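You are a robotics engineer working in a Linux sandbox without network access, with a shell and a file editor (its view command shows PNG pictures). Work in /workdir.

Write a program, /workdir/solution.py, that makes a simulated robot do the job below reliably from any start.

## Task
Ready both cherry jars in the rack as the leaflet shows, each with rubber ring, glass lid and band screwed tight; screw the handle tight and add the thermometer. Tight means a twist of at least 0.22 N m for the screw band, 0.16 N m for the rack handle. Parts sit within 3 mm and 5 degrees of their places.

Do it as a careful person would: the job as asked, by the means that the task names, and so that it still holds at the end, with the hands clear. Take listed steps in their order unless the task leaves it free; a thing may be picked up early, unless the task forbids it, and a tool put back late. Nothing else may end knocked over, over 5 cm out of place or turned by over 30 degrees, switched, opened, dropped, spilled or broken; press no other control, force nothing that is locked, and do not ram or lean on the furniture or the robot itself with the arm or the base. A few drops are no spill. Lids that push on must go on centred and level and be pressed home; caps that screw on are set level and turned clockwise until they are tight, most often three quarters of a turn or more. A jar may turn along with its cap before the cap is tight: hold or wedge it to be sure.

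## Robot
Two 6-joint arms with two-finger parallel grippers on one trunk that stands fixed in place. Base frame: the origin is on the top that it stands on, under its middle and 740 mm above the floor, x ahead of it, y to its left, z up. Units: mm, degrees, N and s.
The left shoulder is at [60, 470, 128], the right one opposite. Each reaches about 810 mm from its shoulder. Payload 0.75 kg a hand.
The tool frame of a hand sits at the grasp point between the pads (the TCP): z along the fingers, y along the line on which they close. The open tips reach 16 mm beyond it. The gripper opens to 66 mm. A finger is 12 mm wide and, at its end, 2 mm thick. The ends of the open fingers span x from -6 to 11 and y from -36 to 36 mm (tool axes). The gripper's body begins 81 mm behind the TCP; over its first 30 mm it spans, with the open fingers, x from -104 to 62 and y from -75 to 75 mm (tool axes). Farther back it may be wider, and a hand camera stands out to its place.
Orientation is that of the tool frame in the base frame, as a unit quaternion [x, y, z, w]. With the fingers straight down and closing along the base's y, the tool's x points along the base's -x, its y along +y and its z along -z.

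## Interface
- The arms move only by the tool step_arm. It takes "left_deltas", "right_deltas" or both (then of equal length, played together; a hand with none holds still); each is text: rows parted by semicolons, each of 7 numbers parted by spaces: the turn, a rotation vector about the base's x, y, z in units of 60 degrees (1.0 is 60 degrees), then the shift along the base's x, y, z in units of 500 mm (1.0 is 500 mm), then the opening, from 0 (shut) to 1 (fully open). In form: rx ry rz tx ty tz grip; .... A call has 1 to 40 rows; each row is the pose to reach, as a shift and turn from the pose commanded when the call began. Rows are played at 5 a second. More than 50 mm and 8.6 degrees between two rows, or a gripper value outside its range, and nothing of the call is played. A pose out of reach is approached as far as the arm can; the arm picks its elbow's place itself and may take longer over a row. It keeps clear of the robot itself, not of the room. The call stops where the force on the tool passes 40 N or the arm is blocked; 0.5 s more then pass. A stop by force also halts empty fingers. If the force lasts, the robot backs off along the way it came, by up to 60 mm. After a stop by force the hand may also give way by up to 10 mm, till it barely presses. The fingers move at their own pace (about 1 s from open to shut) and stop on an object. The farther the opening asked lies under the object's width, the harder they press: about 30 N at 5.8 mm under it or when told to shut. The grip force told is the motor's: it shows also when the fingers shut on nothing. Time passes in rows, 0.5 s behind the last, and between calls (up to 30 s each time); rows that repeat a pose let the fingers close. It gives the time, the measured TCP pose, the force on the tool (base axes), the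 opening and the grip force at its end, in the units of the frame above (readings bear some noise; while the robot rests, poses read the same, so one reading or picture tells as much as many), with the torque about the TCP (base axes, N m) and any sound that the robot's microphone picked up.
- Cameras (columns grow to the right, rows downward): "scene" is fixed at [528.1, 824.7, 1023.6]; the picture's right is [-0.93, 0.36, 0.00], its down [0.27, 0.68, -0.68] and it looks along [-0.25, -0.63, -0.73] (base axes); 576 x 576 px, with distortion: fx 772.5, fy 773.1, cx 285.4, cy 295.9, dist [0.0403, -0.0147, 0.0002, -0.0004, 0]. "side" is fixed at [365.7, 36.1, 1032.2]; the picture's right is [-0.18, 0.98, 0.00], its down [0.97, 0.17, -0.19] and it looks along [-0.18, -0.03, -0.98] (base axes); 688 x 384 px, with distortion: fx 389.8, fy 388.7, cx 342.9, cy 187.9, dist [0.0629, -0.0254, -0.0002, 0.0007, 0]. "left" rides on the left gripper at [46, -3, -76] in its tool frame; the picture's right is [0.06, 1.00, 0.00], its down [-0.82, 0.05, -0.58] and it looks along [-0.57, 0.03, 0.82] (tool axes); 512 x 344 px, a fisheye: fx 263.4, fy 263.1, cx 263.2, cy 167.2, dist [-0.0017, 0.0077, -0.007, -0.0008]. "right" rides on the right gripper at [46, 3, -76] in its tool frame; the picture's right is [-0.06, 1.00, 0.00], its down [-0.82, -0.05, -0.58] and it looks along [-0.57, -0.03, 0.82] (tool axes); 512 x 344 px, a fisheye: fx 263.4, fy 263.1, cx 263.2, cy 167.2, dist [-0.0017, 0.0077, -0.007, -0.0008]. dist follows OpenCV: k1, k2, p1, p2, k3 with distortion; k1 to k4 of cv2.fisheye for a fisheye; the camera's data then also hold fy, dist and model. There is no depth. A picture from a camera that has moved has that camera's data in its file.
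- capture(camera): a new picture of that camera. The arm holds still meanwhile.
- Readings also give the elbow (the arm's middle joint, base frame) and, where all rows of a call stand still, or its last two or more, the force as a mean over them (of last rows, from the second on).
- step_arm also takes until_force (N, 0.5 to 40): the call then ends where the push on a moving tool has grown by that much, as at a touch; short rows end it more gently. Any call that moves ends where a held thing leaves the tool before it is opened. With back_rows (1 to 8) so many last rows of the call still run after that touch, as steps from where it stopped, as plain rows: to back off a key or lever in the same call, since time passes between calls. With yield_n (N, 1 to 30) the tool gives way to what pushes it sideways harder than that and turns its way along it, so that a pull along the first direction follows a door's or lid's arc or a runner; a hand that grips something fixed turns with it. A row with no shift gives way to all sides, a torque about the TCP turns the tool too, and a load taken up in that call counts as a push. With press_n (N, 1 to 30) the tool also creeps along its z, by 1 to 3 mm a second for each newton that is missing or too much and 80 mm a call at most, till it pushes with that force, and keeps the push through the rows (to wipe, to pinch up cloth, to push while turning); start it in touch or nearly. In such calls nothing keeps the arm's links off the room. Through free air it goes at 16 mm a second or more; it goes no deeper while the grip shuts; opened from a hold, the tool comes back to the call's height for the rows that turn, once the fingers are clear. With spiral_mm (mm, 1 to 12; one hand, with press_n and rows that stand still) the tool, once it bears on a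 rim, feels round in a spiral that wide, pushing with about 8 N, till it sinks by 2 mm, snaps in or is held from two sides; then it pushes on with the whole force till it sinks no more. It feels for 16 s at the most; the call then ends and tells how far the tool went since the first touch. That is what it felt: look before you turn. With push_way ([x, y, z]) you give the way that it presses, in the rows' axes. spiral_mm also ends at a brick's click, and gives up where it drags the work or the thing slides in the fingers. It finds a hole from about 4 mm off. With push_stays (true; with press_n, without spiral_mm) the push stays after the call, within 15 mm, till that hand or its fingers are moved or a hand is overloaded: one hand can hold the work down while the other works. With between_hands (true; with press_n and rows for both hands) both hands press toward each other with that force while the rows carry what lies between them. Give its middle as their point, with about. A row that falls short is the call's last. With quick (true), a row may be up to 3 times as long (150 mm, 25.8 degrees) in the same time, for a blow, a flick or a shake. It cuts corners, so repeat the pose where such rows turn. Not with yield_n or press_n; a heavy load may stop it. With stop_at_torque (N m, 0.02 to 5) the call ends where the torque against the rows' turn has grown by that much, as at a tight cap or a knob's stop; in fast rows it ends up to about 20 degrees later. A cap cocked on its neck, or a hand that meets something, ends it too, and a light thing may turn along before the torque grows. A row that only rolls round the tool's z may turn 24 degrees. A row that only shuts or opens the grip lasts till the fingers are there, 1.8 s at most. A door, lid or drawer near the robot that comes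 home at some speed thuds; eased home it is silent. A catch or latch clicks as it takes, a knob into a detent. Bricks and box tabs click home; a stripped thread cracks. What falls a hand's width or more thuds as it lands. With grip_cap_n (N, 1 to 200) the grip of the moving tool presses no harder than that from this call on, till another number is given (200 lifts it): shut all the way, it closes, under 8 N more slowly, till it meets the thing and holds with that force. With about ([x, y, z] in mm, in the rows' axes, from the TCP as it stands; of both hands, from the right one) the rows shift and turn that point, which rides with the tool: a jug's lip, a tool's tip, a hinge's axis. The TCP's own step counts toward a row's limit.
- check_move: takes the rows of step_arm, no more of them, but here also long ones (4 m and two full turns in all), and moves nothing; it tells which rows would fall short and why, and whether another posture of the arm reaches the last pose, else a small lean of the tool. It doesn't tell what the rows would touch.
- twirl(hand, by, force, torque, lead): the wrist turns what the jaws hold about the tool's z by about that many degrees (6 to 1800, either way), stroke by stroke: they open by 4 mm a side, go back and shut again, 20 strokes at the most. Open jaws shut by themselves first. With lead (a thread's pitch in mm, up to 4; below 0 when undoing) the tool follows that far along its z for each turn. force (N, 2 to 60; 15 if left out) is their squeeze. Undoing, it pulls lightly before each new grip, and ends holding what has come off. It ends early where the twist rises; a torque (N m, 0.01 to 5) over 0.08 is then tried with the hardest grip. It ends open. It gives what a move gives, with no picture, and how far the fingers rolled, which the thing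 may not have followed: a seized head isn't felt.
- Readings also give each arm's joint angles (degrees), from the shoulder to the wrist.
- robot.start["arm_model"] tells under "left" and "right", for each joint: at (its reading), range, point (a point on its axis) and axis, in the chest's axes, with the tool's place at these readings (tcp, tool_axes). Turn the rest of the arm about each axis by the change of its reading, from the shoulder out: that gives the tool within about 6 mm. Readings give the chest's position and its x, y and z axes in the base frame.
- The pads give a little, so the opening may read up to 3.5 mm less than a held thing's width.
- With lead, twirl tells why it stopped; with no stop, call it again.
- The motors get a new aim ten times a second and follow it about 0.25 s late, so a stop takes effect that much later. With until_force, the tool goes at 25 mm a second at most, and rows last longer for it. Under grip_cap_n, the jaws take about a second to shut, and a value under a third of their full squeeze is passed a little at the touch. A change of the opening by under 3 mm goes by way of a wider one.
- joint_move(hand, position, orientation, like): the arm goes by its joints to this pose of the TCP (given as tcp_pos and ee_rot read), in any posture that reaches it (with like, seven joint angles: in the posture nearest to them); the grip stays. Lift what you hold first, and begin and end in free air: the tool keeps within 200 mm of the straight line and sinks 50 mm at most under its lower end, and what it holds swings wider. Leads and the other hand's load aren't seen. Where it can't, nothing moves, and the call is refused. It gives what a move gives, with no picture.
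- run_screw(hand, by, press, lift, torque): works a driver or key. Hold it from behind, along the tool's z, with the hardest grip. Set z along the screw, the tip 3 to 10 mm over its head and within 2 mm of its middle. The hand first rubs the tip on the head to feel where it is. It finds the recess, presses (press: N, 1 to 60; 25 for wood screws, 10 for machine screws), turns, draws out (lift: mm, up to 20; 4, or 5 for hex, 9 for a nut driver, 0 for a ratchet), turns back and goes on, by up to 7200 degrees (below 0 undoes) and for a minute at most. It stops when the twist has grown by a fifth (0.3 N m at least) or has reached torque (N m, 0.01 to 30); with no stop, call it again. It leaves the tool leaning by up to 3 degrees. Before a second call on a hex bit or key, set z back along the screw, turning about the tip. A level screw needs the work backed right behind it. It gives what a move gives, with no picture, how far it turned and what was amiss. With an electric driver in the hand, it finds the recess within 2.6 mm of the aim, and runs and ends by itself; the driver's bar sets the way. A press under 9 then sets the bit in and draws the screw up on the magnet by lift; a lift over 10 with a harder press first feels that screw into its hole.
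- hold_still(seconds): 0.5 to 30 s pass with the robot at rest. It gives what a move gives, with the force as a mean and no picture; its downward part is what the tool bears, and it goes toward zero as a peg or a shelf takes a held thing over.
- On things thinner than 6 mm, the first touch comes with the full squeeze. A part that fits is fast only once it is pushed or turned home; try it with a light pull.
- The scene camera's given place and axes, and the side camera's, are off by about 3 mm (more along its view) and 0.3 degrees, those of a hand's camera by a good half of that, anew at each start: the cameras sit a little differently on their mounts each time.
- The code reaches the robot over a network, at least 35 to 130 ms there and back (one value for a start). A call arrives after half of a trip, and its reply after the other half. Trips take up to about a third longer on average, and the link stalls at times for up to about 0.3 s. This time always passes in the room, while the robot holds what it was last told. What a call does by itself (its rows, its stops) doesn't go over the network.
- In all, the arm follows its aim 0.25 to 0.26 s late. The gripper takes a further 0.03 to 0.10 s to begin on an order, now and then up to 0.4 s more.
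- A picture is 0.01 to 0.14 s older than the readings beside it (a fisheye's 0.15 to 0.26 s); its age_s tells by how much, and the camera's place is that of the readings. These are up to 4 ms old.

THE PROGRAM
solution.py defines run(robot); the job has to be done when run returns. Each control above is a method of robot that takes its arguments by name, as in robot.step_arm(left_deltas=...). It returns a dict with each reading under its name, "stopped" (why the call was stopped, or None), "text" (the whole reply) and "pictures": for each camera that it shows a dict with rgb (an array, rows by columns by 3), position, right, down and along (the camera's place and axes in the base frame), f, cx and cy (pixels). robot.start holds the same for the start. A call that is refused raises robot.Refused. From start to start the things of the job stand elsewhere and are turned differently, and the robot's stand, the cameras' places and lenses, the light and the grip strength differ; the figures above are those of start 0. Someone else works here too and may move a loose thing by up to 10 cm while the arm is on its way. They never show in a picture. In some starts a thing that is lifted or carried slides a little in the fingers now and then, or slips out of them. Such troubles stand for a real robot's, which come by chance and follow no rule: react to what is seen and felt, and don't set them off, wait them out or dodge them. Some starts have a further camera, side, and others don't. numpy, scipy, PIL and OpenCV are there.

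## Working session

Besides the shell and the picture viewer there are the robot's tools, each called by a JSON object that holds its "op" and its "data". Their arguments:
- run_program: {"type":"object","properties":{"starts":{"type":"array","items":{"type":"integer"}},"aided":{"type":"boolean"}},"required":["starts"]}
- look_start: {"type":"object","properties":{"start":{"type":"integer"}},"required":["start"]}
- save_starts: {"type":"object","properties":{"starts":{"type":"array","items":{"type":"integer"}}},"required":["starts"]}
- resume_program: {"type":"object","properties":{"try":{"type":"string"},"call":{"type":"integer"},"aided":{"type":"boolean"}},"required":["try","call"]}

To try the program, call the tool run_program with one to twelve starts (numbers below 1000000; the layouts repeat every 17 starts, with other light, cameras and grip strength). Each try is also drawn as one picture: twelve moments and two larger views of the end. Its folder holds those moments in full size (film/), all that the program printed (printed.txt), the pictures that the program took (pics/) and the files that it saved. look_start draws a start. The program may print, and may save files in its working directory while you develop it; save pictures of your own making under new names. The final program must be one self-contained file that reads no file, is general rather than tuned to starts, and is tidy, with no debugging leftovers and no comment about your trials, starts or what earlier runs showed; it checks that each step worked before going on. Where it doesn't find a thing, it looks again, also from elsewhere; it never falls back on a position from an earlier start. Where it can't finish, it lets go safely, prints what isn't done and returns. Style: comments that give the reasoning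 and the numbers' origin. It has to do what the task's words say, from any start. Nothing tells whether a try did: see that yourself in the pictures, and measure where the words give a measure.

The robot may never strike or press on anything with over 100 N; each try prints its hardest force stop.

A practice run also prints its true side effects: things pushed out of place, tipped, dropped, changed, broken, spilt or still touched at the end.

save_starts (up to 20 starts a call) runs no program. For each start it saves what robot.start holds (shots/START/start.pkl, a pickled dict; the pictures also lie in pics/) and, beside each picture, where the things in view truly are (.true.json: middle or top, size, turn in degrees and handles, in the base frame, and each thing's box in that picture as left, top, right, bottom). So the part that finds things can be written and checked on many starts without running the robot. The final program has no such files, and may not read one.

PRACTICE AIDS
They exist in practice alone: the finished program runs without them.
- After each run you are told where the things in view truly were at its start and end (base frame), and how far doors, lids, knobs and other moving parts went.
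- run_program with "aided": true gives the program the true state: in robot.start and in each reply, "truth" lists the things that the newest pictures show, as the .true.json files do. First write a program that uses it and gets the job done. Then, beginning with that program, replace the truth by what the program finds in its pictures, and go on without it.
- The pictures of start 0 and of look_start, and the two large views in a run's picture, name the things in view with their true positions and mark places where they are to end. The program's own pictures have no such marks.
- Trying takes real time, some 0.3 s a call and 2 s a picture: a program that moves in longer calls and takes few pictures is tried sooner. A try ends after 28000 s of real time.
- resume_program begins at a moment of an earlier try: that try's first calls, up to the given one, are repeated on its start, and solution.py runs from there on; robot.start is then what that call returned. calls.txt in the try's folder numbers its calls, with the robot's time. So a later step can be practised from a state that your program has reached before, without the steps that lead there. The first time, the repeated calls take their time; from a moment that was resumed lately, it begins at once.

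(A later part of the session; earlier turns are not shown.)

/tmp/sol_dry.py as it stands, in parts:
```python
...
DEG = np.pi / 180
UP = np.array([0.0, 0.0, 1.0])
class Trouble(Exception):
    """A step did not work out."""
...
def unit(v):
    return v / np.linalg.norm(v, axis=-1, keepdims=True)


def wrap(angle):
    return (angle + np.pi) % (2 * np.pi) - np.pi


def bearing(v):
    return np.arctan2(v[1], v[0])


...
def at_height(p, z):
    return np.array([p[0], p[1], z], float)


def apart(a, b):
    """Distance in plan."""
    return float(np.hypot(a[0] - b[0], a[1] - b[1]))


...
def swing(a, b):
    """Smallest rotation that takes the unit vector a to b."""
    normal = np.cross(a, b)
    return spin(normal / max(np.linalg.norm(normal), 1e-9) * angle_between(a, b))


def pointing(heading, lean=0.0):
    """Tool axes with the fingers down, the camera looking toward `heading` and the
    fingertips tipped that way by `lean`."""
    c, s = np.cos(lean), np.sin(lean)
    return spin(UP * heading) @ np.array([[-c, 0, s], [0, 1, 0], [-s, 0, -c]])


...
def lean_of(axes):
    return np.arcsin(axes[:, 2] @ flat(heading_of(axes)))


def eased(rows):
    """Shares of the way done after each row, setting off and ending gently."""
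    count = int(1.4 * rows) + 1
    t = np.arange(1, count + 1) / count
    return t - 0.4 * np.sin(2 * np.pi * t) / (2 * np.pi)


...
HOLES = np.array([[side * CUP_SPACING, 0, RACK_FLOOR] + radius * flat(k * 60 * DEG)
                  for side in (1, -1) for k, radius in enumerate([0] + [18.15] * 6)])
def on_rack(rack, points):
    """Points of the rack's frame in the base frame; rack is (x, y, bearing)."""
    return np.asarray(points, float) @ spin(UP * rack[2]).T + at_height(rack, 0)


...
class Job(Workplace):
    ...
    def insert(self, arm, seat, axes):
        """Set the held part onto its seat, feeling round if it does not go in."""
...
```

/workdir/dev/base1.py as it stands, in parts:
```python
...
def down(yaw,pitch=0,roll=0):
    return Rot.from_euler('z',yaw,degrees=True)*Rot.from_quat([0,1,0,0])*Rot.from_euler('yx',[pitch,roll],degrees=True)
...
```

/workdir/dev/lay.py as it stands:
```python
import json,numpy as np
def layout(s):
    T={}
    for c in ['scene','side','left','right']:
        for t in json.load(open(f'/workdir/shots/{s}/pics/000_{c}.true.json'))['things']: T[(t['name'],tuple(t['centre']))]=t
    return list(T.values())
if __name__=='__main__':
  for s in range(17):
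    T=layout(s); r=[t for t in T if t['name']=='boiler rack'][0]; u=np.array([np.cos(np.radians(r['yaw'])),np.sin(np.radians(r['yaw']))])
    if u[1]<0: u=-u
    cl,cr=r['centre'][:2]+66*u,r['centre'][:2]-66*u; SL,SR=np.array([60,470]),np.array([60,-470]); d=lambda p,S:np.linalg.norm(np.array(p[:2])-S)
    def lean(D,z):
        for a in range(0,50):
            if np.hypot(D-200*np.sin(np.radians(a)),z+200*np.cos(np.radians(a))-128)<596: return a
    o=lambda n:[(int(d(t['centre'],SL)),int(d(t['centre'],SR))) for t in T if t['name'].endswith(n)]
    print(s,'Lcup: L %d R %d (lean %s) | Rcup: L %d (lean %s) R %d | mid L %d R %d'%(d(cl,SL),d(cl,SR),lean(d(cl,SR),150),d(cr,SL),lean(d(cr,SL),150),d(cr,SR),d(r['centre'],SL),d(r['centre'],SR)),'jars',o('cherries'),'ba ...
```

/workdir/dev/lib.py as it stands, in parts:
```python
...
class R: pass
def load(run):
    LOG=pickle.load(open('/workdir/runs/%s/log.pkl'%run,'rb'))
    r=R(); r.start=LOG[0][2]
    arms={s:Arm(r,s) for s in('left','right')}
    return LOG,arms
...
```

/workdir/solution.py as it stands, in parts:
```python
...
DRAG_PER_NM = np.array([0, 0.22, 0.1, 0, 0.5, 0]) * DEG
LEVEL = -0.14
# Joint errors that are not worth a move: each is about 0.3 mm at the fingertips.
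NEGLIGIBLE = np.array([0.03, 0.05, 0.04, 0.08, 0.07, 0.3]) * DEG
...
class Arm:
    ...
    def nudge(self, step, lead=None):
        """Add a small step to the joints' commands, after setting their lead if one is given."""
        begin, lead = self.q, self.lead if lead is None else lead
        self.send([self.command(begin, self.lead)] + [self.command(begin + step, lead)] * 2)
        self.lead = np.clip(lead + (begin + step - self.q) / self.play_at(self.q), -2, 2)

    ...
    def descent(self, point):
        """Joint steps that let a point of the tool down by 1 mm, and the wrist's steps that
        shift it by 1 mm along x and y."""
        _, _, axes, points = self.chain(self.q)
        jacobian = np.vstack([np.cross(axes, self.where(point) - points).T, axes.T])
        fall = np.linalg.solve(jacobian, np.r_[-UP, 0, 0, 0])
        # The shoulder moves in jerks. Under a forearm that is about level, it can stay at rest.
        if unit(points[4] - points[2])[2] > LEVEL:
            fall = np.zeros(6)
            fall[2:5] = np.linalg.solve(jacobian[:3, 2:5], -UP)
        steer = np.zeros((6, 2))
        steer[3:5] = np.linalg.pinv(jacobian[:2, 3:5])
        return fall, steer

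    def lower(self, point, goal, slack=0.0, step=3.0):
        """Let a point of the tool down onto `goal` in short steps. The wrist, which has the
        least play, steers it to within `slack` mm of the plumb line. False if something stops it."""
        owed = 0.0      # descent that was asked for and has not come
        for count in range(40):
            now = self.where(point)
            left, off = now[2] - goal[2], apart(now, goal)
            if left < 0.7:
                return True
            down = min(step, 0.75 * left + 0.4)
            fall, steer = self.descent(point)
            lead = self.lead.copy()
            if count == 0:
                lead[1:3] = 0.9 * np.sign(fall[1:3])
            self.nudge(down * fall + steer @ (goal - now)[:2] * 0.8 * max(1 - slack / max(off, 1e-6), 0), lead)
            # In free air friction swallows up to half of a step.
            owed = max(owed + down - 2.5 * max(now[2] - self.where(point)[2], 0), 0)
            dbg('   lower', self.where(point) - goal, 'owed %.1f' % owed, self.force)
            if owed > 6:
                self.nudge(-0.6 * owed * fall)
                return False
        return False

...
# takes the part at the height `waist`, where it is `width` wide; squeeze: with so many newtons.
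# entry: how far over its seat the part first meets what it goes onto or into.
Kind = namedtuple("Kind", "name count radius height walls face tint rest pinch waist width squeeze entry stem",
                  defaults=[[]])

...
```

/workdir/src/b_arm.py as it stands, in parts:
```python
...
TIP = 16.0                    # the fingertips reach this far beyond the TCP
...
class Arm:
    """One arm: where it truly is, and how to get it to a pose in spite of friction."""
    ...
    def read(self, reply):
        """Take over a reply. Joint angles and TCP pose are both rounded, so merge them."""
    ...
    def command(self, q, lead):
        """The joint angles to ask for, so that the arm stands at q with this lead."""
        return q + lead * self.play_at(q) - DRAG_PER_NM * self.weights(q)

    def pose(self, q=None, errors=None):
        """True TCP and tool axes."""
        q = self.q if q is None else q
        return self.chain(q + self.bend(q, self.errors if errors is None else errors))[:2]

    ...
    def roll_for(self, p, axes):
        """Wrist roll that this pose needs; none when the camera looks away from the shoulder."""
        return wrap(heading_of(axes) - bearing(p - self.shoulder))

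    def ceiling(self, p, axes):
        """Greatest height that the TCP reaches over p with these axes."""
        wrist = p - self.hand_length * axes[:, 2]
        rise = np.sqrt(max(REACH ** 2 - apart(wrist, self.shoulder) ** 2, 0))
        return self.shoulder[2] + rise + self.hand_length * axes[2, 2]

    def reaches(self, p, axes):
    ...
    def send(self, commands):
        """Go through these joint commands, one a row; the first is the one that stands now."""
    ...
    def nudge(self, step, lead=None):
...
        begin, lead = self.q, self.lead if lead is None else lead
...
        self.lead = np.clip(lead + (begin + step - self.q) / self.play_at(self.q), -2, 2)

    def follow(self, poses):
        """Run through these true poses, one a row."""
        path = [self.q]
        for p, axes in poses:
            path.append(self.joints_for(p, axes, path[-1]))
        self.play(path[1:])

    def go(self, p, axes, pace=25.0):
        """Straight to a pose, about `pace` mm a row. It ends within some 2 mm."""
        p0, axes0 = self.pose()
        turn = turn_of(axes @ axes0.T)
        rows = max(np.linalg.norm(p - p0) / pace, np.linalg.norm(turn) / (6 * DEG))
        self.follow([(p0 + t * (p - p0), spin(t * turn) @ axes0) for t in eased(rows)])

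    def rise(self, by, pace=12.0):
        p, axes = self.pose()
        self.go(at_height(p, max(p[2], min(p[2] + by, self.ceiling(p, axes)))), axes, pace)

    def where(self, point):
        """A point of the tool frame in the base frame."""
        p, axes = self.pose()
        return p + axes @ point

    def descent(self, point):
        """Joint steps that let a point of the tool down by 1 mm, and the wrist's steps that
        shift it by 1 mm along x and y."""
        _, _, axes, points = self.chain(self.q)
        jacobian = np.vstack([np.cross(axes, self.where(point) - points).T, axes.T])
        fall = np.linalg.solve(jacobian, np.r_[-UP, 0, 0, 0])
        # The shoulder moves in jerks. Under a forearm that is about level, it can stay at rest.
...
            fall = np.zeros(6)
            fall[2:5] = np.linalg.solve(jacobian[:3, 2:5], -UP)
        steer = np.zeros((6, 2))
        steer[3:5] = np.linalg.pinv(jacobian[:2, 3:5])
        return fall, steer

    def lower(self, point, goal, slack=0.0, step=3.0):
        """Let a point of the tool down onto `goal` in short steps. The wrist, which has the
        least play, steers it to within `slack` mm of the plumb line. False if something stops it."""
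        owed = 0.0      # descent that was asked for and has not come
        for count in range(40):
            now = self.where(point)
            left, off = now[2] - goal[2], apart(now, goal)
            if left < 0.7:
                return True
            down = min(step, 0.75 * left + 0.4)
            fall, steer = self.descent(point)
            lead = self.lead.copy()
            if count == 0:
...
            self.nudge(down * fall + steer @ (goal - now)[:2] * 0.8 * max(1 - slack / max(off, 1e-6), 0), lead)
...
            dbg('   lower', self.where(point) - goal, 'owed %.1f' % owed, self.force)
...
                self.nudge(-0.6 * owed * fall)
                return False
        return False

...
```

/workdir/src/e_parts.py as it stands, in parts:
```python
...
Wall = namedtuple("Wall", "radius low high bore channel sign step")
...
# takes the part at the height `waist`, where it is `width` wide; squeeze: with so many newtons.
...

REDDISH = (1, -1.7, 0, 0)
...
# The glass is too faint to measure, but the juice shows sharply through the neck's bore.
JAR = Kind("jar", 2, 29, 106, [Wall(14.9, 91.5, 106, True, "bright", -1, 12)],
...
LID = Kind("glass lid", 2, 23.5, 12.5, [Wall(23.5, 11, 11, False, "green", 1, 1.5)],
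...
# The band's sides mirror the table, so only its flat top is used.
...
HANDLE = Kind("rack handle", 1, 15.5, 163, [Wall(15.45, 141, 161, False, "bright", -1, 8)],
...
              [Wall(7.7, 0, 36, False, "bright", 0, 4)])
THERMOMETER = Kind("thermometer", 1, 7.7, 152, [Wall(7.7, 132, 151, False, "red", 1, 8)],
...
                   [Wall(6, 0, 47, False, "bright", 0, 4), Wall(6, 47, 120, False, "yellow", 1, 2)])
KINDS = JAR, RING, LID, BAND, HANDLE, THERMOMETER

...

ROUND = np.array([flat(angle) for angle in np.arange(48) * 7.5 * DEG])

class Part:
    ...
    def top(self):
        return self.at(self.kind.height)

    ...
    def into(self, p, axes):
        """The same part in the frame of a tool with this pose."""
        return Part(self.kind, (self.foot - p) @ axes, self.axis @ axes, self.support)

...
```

View /workdir/runs/011_start2/film.png

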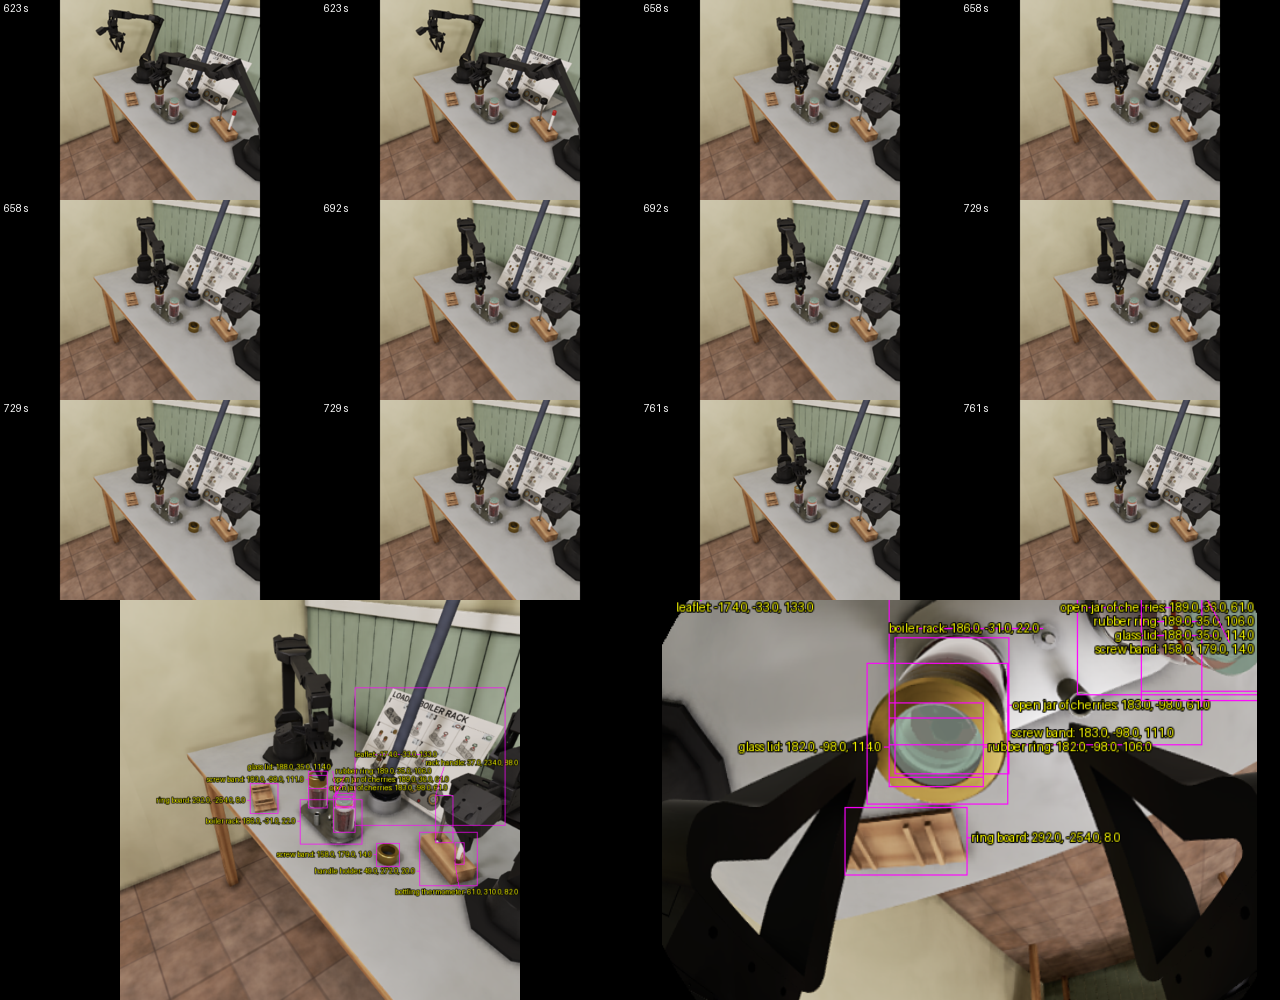

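```bash
cd /workdir; python3 - <<'E'
s=open('src/b_arm.py').read()
s=s.replace('''LEVEL = -0.14
''','')
s=s.replace('''        if unit(points[4] - points[2])[2] > LEVEL:''','''        if unit(points[4] - points[2])[2] > -np.sin(8 * DEG):''')
s=s.replace('''        """Add a small step to the joints' commands, after setting their lead if one is given."""
        begin, lead = self.q, self.lead if lead is None else lead
        self.send([self.command(begin, self.lead)] + [self.command(begin + step, lead)] * 2)
''','''        """Add a small step to the joints' commands, and set their lead if one is given. The
        step is spread over rows, since a joint that breaks loose under a jolt overshoots."""
        begin, lead = self.q, self.lead if lead is None else lead
        self.send(np.linspace(self.command(begin, self.lead), self.command(begin + step, lead), 4))
''')
s=s.replace("lead[1:3] = 0.9 * np.sign(fall[1:3])","lead[1:3] = np.sign(fall[1:3]) * [0.9, 0.4]")
s=s.replace('''            # In free air friction swallows up to half of a step.
            owed = max(owed + down - 2.5 * max(now[2] - self.where(point)[2], 0), 0)
''','''            # In free air a joint may stick for two steps, but then it catches up.
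            owed = max(owed + down - 1.5 * (now[2] - self.where(point)[2]), -2)
''')
s=s.replace("if owed > 6:","if owed > 6.5:")
open('src/b_arm.py','w').write(s)

s=open('src/e_parts.py').read()
a=s.index('REDDISH = '); b=s.index('ROUND = ')
s=s[:a]+'''REDDISH = (1, -1.7, 0, 0)
ANY_COLOUR = (0, 0, 0, 1)
# The glass is too faint to measure, but the juice shows sharply through the neck's bore.
JAR = Kind("jar", 2, 29, 106, [Wall(14.9, 91.5, 106, True, "bright", -1, 12)],
           (4, 98), REDDISH, 0, (3.5, 0, 8), 91, 46.6, 200, 8, 20)
RING = Kind("rubber ring", 2, 23.8, 3, [Wall(23.85, 0, 3, False, "orange", 1, 6), Wall(19.05, 0, 3, True, "orange", -1, 6)],
            (21, 2), REDDISH, 16.5, (4, 0, 12.5), 1.5, 47, 12, 104.5, 10)
LID = Kind("glass lid", 2, 23.5, 12.5, [Wall(23.5, 11, 11, False, "green", 1, 1.5)],
           (15, 12), (-1.05, 1, 0, 0), 0, (4, 0, 12), 7, 46.8, 20, 108, 7)
# The band's sides mirror the table, so only its flat top is used.
BAND = Kind("screw band", 2, 26.7, 28.3, [Wall(26.5, 27.2, 27.2, False, "yellow", 1, 6), Wall(17.7, 28.3, 28.3, True, "yellow", -1, 6)],
            (21.5, 28), (0, 0.8, -1, 0), 0, (1.5, 0, 5), 19, 53.4, 200, 100.5, 20)
HANDLE = Kind("rack handle", 1, 15.5, 163, [Wall(15.45, 141, 161, False, "bright", -1, 8)],
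              (8, 160), (-1, -1, -1, 270), 6, (1.5, 0, 4), 151, 31, 200, 17, 8,
              [Wall(7.7, 0, 36, False, "bright", 0, 4)])
THERMOMETER = Kind("thermometer", 1, 7.7, 152, [Wall(7.7, 132, 151, False, "red", 1, 8)],
                   (3, 150), REDDISH, 6, (3.5, 0, 10), 145, 15.4, 20, 8, 36,
                   [Wall(6, 0, 47, False, "bright", 0, 4), Wall(6, 47, 120, False, "yellow", 1, 2)])
KINDS = JAR, RING, LID, BAND, HANDLE, THERMOMETER

# Marks on the rack: the dark mouth of the tube, the shaded side of the washer under the stud,
# and a jar with its ring on. Both of that jar's walls show through the lid as well.
TUBE = Kind("tube", 1, 9, 43.5, [Wall(6.75, 43.5, 43.5, True, "bright", -1, 10)], (3, 43.5), (-1, -1, -1, 200))
STUD = Kind("stud", 1, 9.2, 24, [Wall(9.2, 8, 11, False, "bright", -1, 4)], (3, 24), ANY_COLOUR)
RINGED_JAR = JAR._replace(walls=[JAR.walls[0]._replace(step=6), Wall(23.7, 96.5, 99, False, "orange", 1, 2)], tint=ANY_COLOUR)

'''+s[b:]
s=s.replace('''# entry: how far over its seat the part first meets what it goes onto or into.
Kind = namedtuple("Kind", "name count radius height walls face tint rest pinch waist width squeeze entry stem",
                  defaults=[[]])''','''# seat: height of the foot in the rack. entry: how far over that it first meets what it goes
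# onto or into. stem: further walls that show how a long part hangs in the fingers.
Kind = namedtuple("Kind", "name count radius height walls face tint rest pinch waist width squeeze seat entry stem",
                  defaults=[0] * 7 + [[]])''')
open('src/e_parts.py','w').write(s)
E
cat > src/f_plan.py <<'E'


# ---------------------------------------------------------------- room to move

SAFE_HEIGHT = 215.0   # an empty hand's TCP at this height clears the tallest part by 30 mm
AMPLE = 16.0          # more clearance than this is no better
# The gripper's body (tool frame; least and greatest x, y, z): the fingers' rail, and across
# it the camera and the paddle opposite. The task gives their spans.
BODY = np.array([[[-40, -75, -129], [40, 75, -81]], [[0, -25, -155], [62, 25, -70]], [[-104, -40, -135], [0, 40, -81]]])
WRIST_RADIUS = 45.0


def shell(foot, radius, height, axis=UP):
    """Points on the wall and the top of a cylinder, as an obstacle."""
    ring = radius * ROUND[::3] @ swing(UP, axis).T
    wall = [foot + h * axis + ring for h in np.linspace(0, height, int(height / 20) + 2)[1:]]
    return np.vstack(wall + [foot + height * axis + share * ring[::2] for share in (0.2, 0.6)])


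def stand(arms):
    """The robot's own stand: the leaning post in the middle, and each arm's foot and motor box."""
    origin = np.zeros(3)
    shells = [shell(origin, 45, 55), shell(origin, 28, 95), shell(85 * UP, 20, 420, unit(np.array([-0.33, 0, 1])))]
    for arm in arms:
        foot = at_height(arm.shoulder, 0)
        shells += [shell(foot, 100, 20), shell(foot, 62, 150), shell(foot - [110, 0, 0], 55, 80)]
    return np.vstack(shells)


def hand_shell(p, axes, opening):
    """Points on a hand with this pose, as an obstacle to the other one."""
    points = [shell(-130 * UP, WRIST_RADIUS, 120, -UP)]
    for low, high in BODY:
        grid = np.stack(np.meshgrid(*[np.linspace(a, b, int((b - a) / 20) + 2) for a, b in zip(low, high)]), -1).reshape(-1, 3)
        points.append(grid[((grid == low) | (grid == high)).any(1)])
    for back in np.arange(0, 100, 15):
        half = 8.5 + min(0.2 * back, 9)
        points.append([[2.5 + x, side * (opening / 2 + y), TIP - back]
                       for x in (-half, half) for y in (0, 3 + 0.45 * back) for side in (1, -1)])
    return p + np.vstack(points) @ axes.T


def clearance(poses, opening, load, cloud):
    """Least gap between the obstacle points and the hand with its load, over these poses."""
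    p, axes = (np.array(column) for column in zip(*poses))
    v = ((cloud - p[:, None]) @ axes).reshape(-1, 3)
    v = v[(np.hypot(v[:, 0], v[:, 1]) < 150) & (v[:, 2] > -290)]
    x, y, z = v.T
    back, beside = TIP - z, abs(y) - opening / 2
    # Each solid is given by its distances beyond its faces.
    solids = [(abs(x - 2.5) - 8.5 - np.minimum(0.2 * back, 9), -beside, 0.9 * (beside - 3 - 0.45 * back), -back, back - 100),
              (np.hypot(x, y) - WRIST_RADIUS, abs(z + 190) - 60)]
    solids += [np.maximum(low - v, v - high).T for low, high in BODY]
    if load:
        along = (v - load.foot) @ load.axis
        across = np.linalg.norm(np.cross(v - load.foot, load.axis), axis=1)
        solids.append((across - load.kind.radius, -along, along - load.kind.height))
    return min(np.max(faces, axis=0).min(initial=100) for faces in solids)


def stances(arm, point, hold, lean, heights, opening, load, cloud, headings=None):
    """Tool axes with which `hold` (tool frame) can stand at these heights over `point`:
    (merit, clearance, axes), the best first."""
    outward = bearing(point - arm.shoulder)
    found = []
    for heading in outward + np.arange(-150, 151, 10) * DEG if headings is None else headings:
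        axes = pointing(heading, lean)
        poses = [(point + h * UP - axes @ hold, axes) for h in heights]
        if all(arm.reaches(*pose) for pose in poses):
            gap = clearance(poses, opening, load, cloud)
            # Near its natural heading the arm is best calibrated and quickest.
            found.append((min(gap, AMPLE) - 1.5 * abs(wrap(heading - outward)), gap, axes))
    return sorted(found, key=lambda stance: -stance[0])


def crossing(arm, corners, axes0, axes1, height, pace):
    """Poses for each leg of a way over these corners, no lower than `height` where the arm
    gets that high. The wrist rolls evenly, and never through its stop."""
    rolls = arm.roll_for(corners[0], axes0), arm.roll_for(corners[-1], axes1)
    leans = lean_of(axes0), lean_of(axes1)
    lengths = np.array([apart(a, b) + 1e-3 for a, b in zip(corners, corners[1:])])
    marks = np.r_[0, np.cumsum(lengths)] / lengths.sum()
    legs = []
    for a, b, begin, end in zip(corners, corners[1:], marks, marks[1:]):
        turn = (end - begin) * (abs(rolls[1] - rolls[0]) + abs(leans[1] - leans[0]))
        legs.append([])
        for t in np.r_[0, eased(max(np.linalg.norm(b - a) / pace, turn / (8 * DEG)))]:
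            p, share = a + t * (b - a), begin + t * (end - begin)
            axes = pointing(bearing(p - arm.shoulder) + np.interp(share, (0, 1), rolls), np.interp(share, (0, 1), leans))
            z = max(height, np.interp(share, (0, 1), (corners[0][2], corners[-1][2])))
            legs[-1].append((at_height(p, min(z, arm.ceiling(p, axes))), axes))
    return legs


def route(arm, p, axes, cloud, pace, least_height):
    """The shortest way to a pose that leaves ample room: up, across (round one corner if need
    be) and down. Gives the poses of the legs across."""
    here, axes0 = arm.pose()
    middle = (here + p) / 2
    detours = [[]] + [[at_height(centre + radius * way, middle[2])] for way in ROUND[::6]
                      for centre, radius in ((p, 90), (here, 90), (middle, 60), (middle, 150))]
    options = [(sum(map(apart, [here] + via, via + [p])) + 80 * len(via) + sum(max(height - end[2], 0) for end in (here, p)), via, height)
               for via in detours for height in np.arange(max(least_height, min(here[2], p[2])), 400, 20)]
    # No way can have more room than its ends have. A hand that is hemmed in may still rise.
    ends = [clearance([end], arm.opening, arm.load, cloud) for end in ((here + 20 * UP, axes0), (p, axes))]
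    enough = min(AMPLE, min(ends) - 1)
    best, best_gap = None, min(3.0, enough - 1)
    for _, via, height in sorted(options, key=lambda option: option[0]):
        legs = crossing(arm, [here] + via + [p], axes0, axes, height, pace)
        poses = sum(legs, [])
        if not all(arm.reaches(*pose) for pose in poses):
            continue
        plumb = [(at_height(end, z), end_axes) for end, end_axes, top in ((here, axes0, poses[0][0]), (p, axes, poses[-1][0]))
                 for z in np.arange(end[2] + 20, top[2], 30)]
        gap = clearance(poses + plumb, arm.opening, arm.load, cloud)
        if gap > best_gap:
            best, best_gap = legs, gap + 1
            if gap >= enough:
                break
    if best is None:
        raise Trouble("the %s arm finds no free way" % arm.side)
    return best


def travel(arm, p, axes, cloud, least_height=0.0):
    # An open jar is carried slowly, so that the juice does not slop.
    pace = 16.0 if arm.load and arm.load.kind is JAR else 28.0
    legs = route(arm, p, axes, cloud, pace, least_height)
    if legs[0][0][0][2] > arm.pose()[0][2] + 3:
        arm.go(*legs[0][0], 0.6 * pace)
    for leg in legs:
        arm.follow(leg[1:])
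    if legs[-1][-1][0][2] > p[2] + 1:
        arm.go(p, axes, 0.6 * pace)
E
cat > dev/hold.py <<'E'
import sys; sys.path.insert(0,'/workdir/dev')
from lib import *
from lay import layout
HP=np.array([2.5,0,9.])
for n in range(17):
    r=R(); r.start=pickle.load(open(f'/workdir/shots/{n}/start.pkl','rb')); arms=[Arm(r,'left'),Arm(r,'right')]; T=layout(n)
    rk=[t for t in T if t['name']=='boiler rack'][0]; rack=np.array([*rk['centre'][:2],rk['yaw']*DEG]); cups=on_rack(rack,HOLES[::7])
    sh=[stand(arms)]+[shell(at_height(c,0),36,28) for c in cups]+[shell(on_rack(rack,[0,-43,0]),9,44)]
    for t in T:
        c=at_height(t['centre'],0)
        if t['name']=='rack handle': sh+=[shell(c,15.5,169),shell(c,42,40)]
        if t['name']=='bottling thermometer': sh+=[shell(c,7.7,158),shell(c,42,40)]
        if t['name']=='ring board': sh+=[shell(c,75,17)]
    side=1 if rk['yaw']<0 else -1
    sh.append(np.array([[165+side*(195+z/1.37),y,z] for y in range(-340,341,30) for z in range(0,280,25)]))
    sh.append(np.array([[x,y,0.] for x in range(-100,480,30) for y in range(-330,331,30)]))
    for k,c in enumerate(cups):
        cloud=np.vstack(sh+[shell(cups[1-k],29,121)]); out=[]
        for H,S in (arms,arms[::-1]):
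            rolls=np.arange(-150,151,10)*DEG; sa=[pointing(bearing(c-S.shoulder)+a) for a in rolls]; sp=[(at_height(c,124.5),a) for a in sa]
            if not S.reaches(sp[15][0]+25*UP,sa[15]): continue
            sg=np.array([clearance([p],63,None,cloud) for p in sp]); best=None
            for lean in (66,72,78,84):
              for z in (60,68):
                for h in np.arange(0,360,5):
                    ax=pointing(h*DEG,lean*DEG); p=at_height(c,z)-ax@HP; poses=[(p-b*ax[:,2],ax) for b in (0,20)]
                    if not all(H.reaches(*q) for q in poses+[(p+90*UP,ax)]): continue
                    g=clearance(poses,66,None,cloud)
                    if g<3: continue
                    hs=hand_shell(p,ax,58); gg=np.minimum(sg,[clearance([q],63,None,hs) for q in sp]); w=np.array([gg[i:i+9].min() for i in range(len(gg)-8)])
                    m=min(g,w.max())
                    if best is None or m>best[0]: best=(m,g,w.max(),lean,z,h,rolls[w.argmax()]/DEG,np.linalg.norm(p-H.hand_length*ax[:,2]-H.shoulder))
            out.append('H=%s '%H.side[0]+(' '.join('%.0f'%v for v in best) if best else 'none'))
        print(n,k,' | '.join(out),flush=True)
E
time python3 dev/hold.py
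```

```text
0 0 H=r 12 12 14 84 68 150 0 542
0 1 H=l 12 12 17 84 68 190 -110 539 | H=r 16 16 16 84 68 60 -80 266
1 0 H=r 12 12 16 84 68 130 -20 480
1 1 H=l none | H=r 17 17 17 84 68 50 -90 261
2 0 H=l 17 17 17 84 68 225 -70 388 | H=r 12 12 15 84 68 160 20 551
2 1 H=l 12 12 17 84 68 200 -90 582
3 0 H=l 17 17 17 84 68 225 -70 395 | H=r 12 12 17 84 68 155 10 527
3 1 H=l 12 12 16 84 68 200 -90 585
4 0 H=l 16 17 16 84 68 190 -100 537 | H=r 12 12 15 84 68 145 -10 526
4 1 H=l 7 7 7 78 68 0 70 552
5 0 H=l 9 9 17 84 68 225 -70 466 | H=r 16 16 16 84 68 35 -110 300
5 1 H=l 17 17 17 84 68 260 -40 232 | H=r 6 9 6 78 68 170 30 576
6 0 H=r 12 12 16 84 68 150 10 516
6 1 H=l 12 12 17 84 68 190 -110 559 | H=r 17 18 17 84 68 95 -40 226
7 0 H=l 17 17 17 84 68 260 -40 302 | H=r 12 12 15 84 68 155 10 478
7 1 H=l 7 7 7 78 68 205 -90 583
8 0 H=r 12 12 16 84 68 155 10 554
8 1 H=l 12 12 17 84 68 195 -100 564 | H=r 17 17 17 84 68 50 -90 260
9 0 H=l 6 6 7 78 60 220 -80 498
9 1 H=l 17 18 17 84 68 270 -30 234 | H=r 5 5 6 78 68 155 10 525
10 0 H=l 11 11 16 84 68 225 -70 502
10 1 H=l 17 18 17 84 68 270 -30 254 | H=r 7 10 7 78 68 170 30 538
11 0 H=r 11 11 16 84 68 155 10 580
11 1 H=l 12 12 15 84 68 200 -90 519 | H=r 16 16 16 84 68 65 -80 266
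12 0 H=l 13 13 16 84 68 230 -60 456 | H=r 11 11 17 84 68 35 -110 297
12 1 H=l 17 17 17 84 68 260 -40 236 | H=r 4 4 6 78 68 170 30 570
13 0 H=r 9 9 16 84 68 135 -20 580
13 1 H=l 11 11 15 84 68 185 -110 514 | H=r 16 16 17 84 68 135 -10 452
14 0 H=r 12 12 14 84 68 130 -30 497
14 1 H=l none | H=r 16 16 16 84 68 45 -100 282
15 0 H=l 16 17 16 84 68 225 -70 432 | H=r 16 16 17 84 68 170 20 572
15 1 H=l none
16 0 H=r 11 11 17 84 68 160 20 576
16 1 H=l 12 12 14 84 68 205 -100 487 | H=r 17 17 17 84 68 140 0 399
real	0m32.509s
user	0m32.397s
sys	0m0.148s
```

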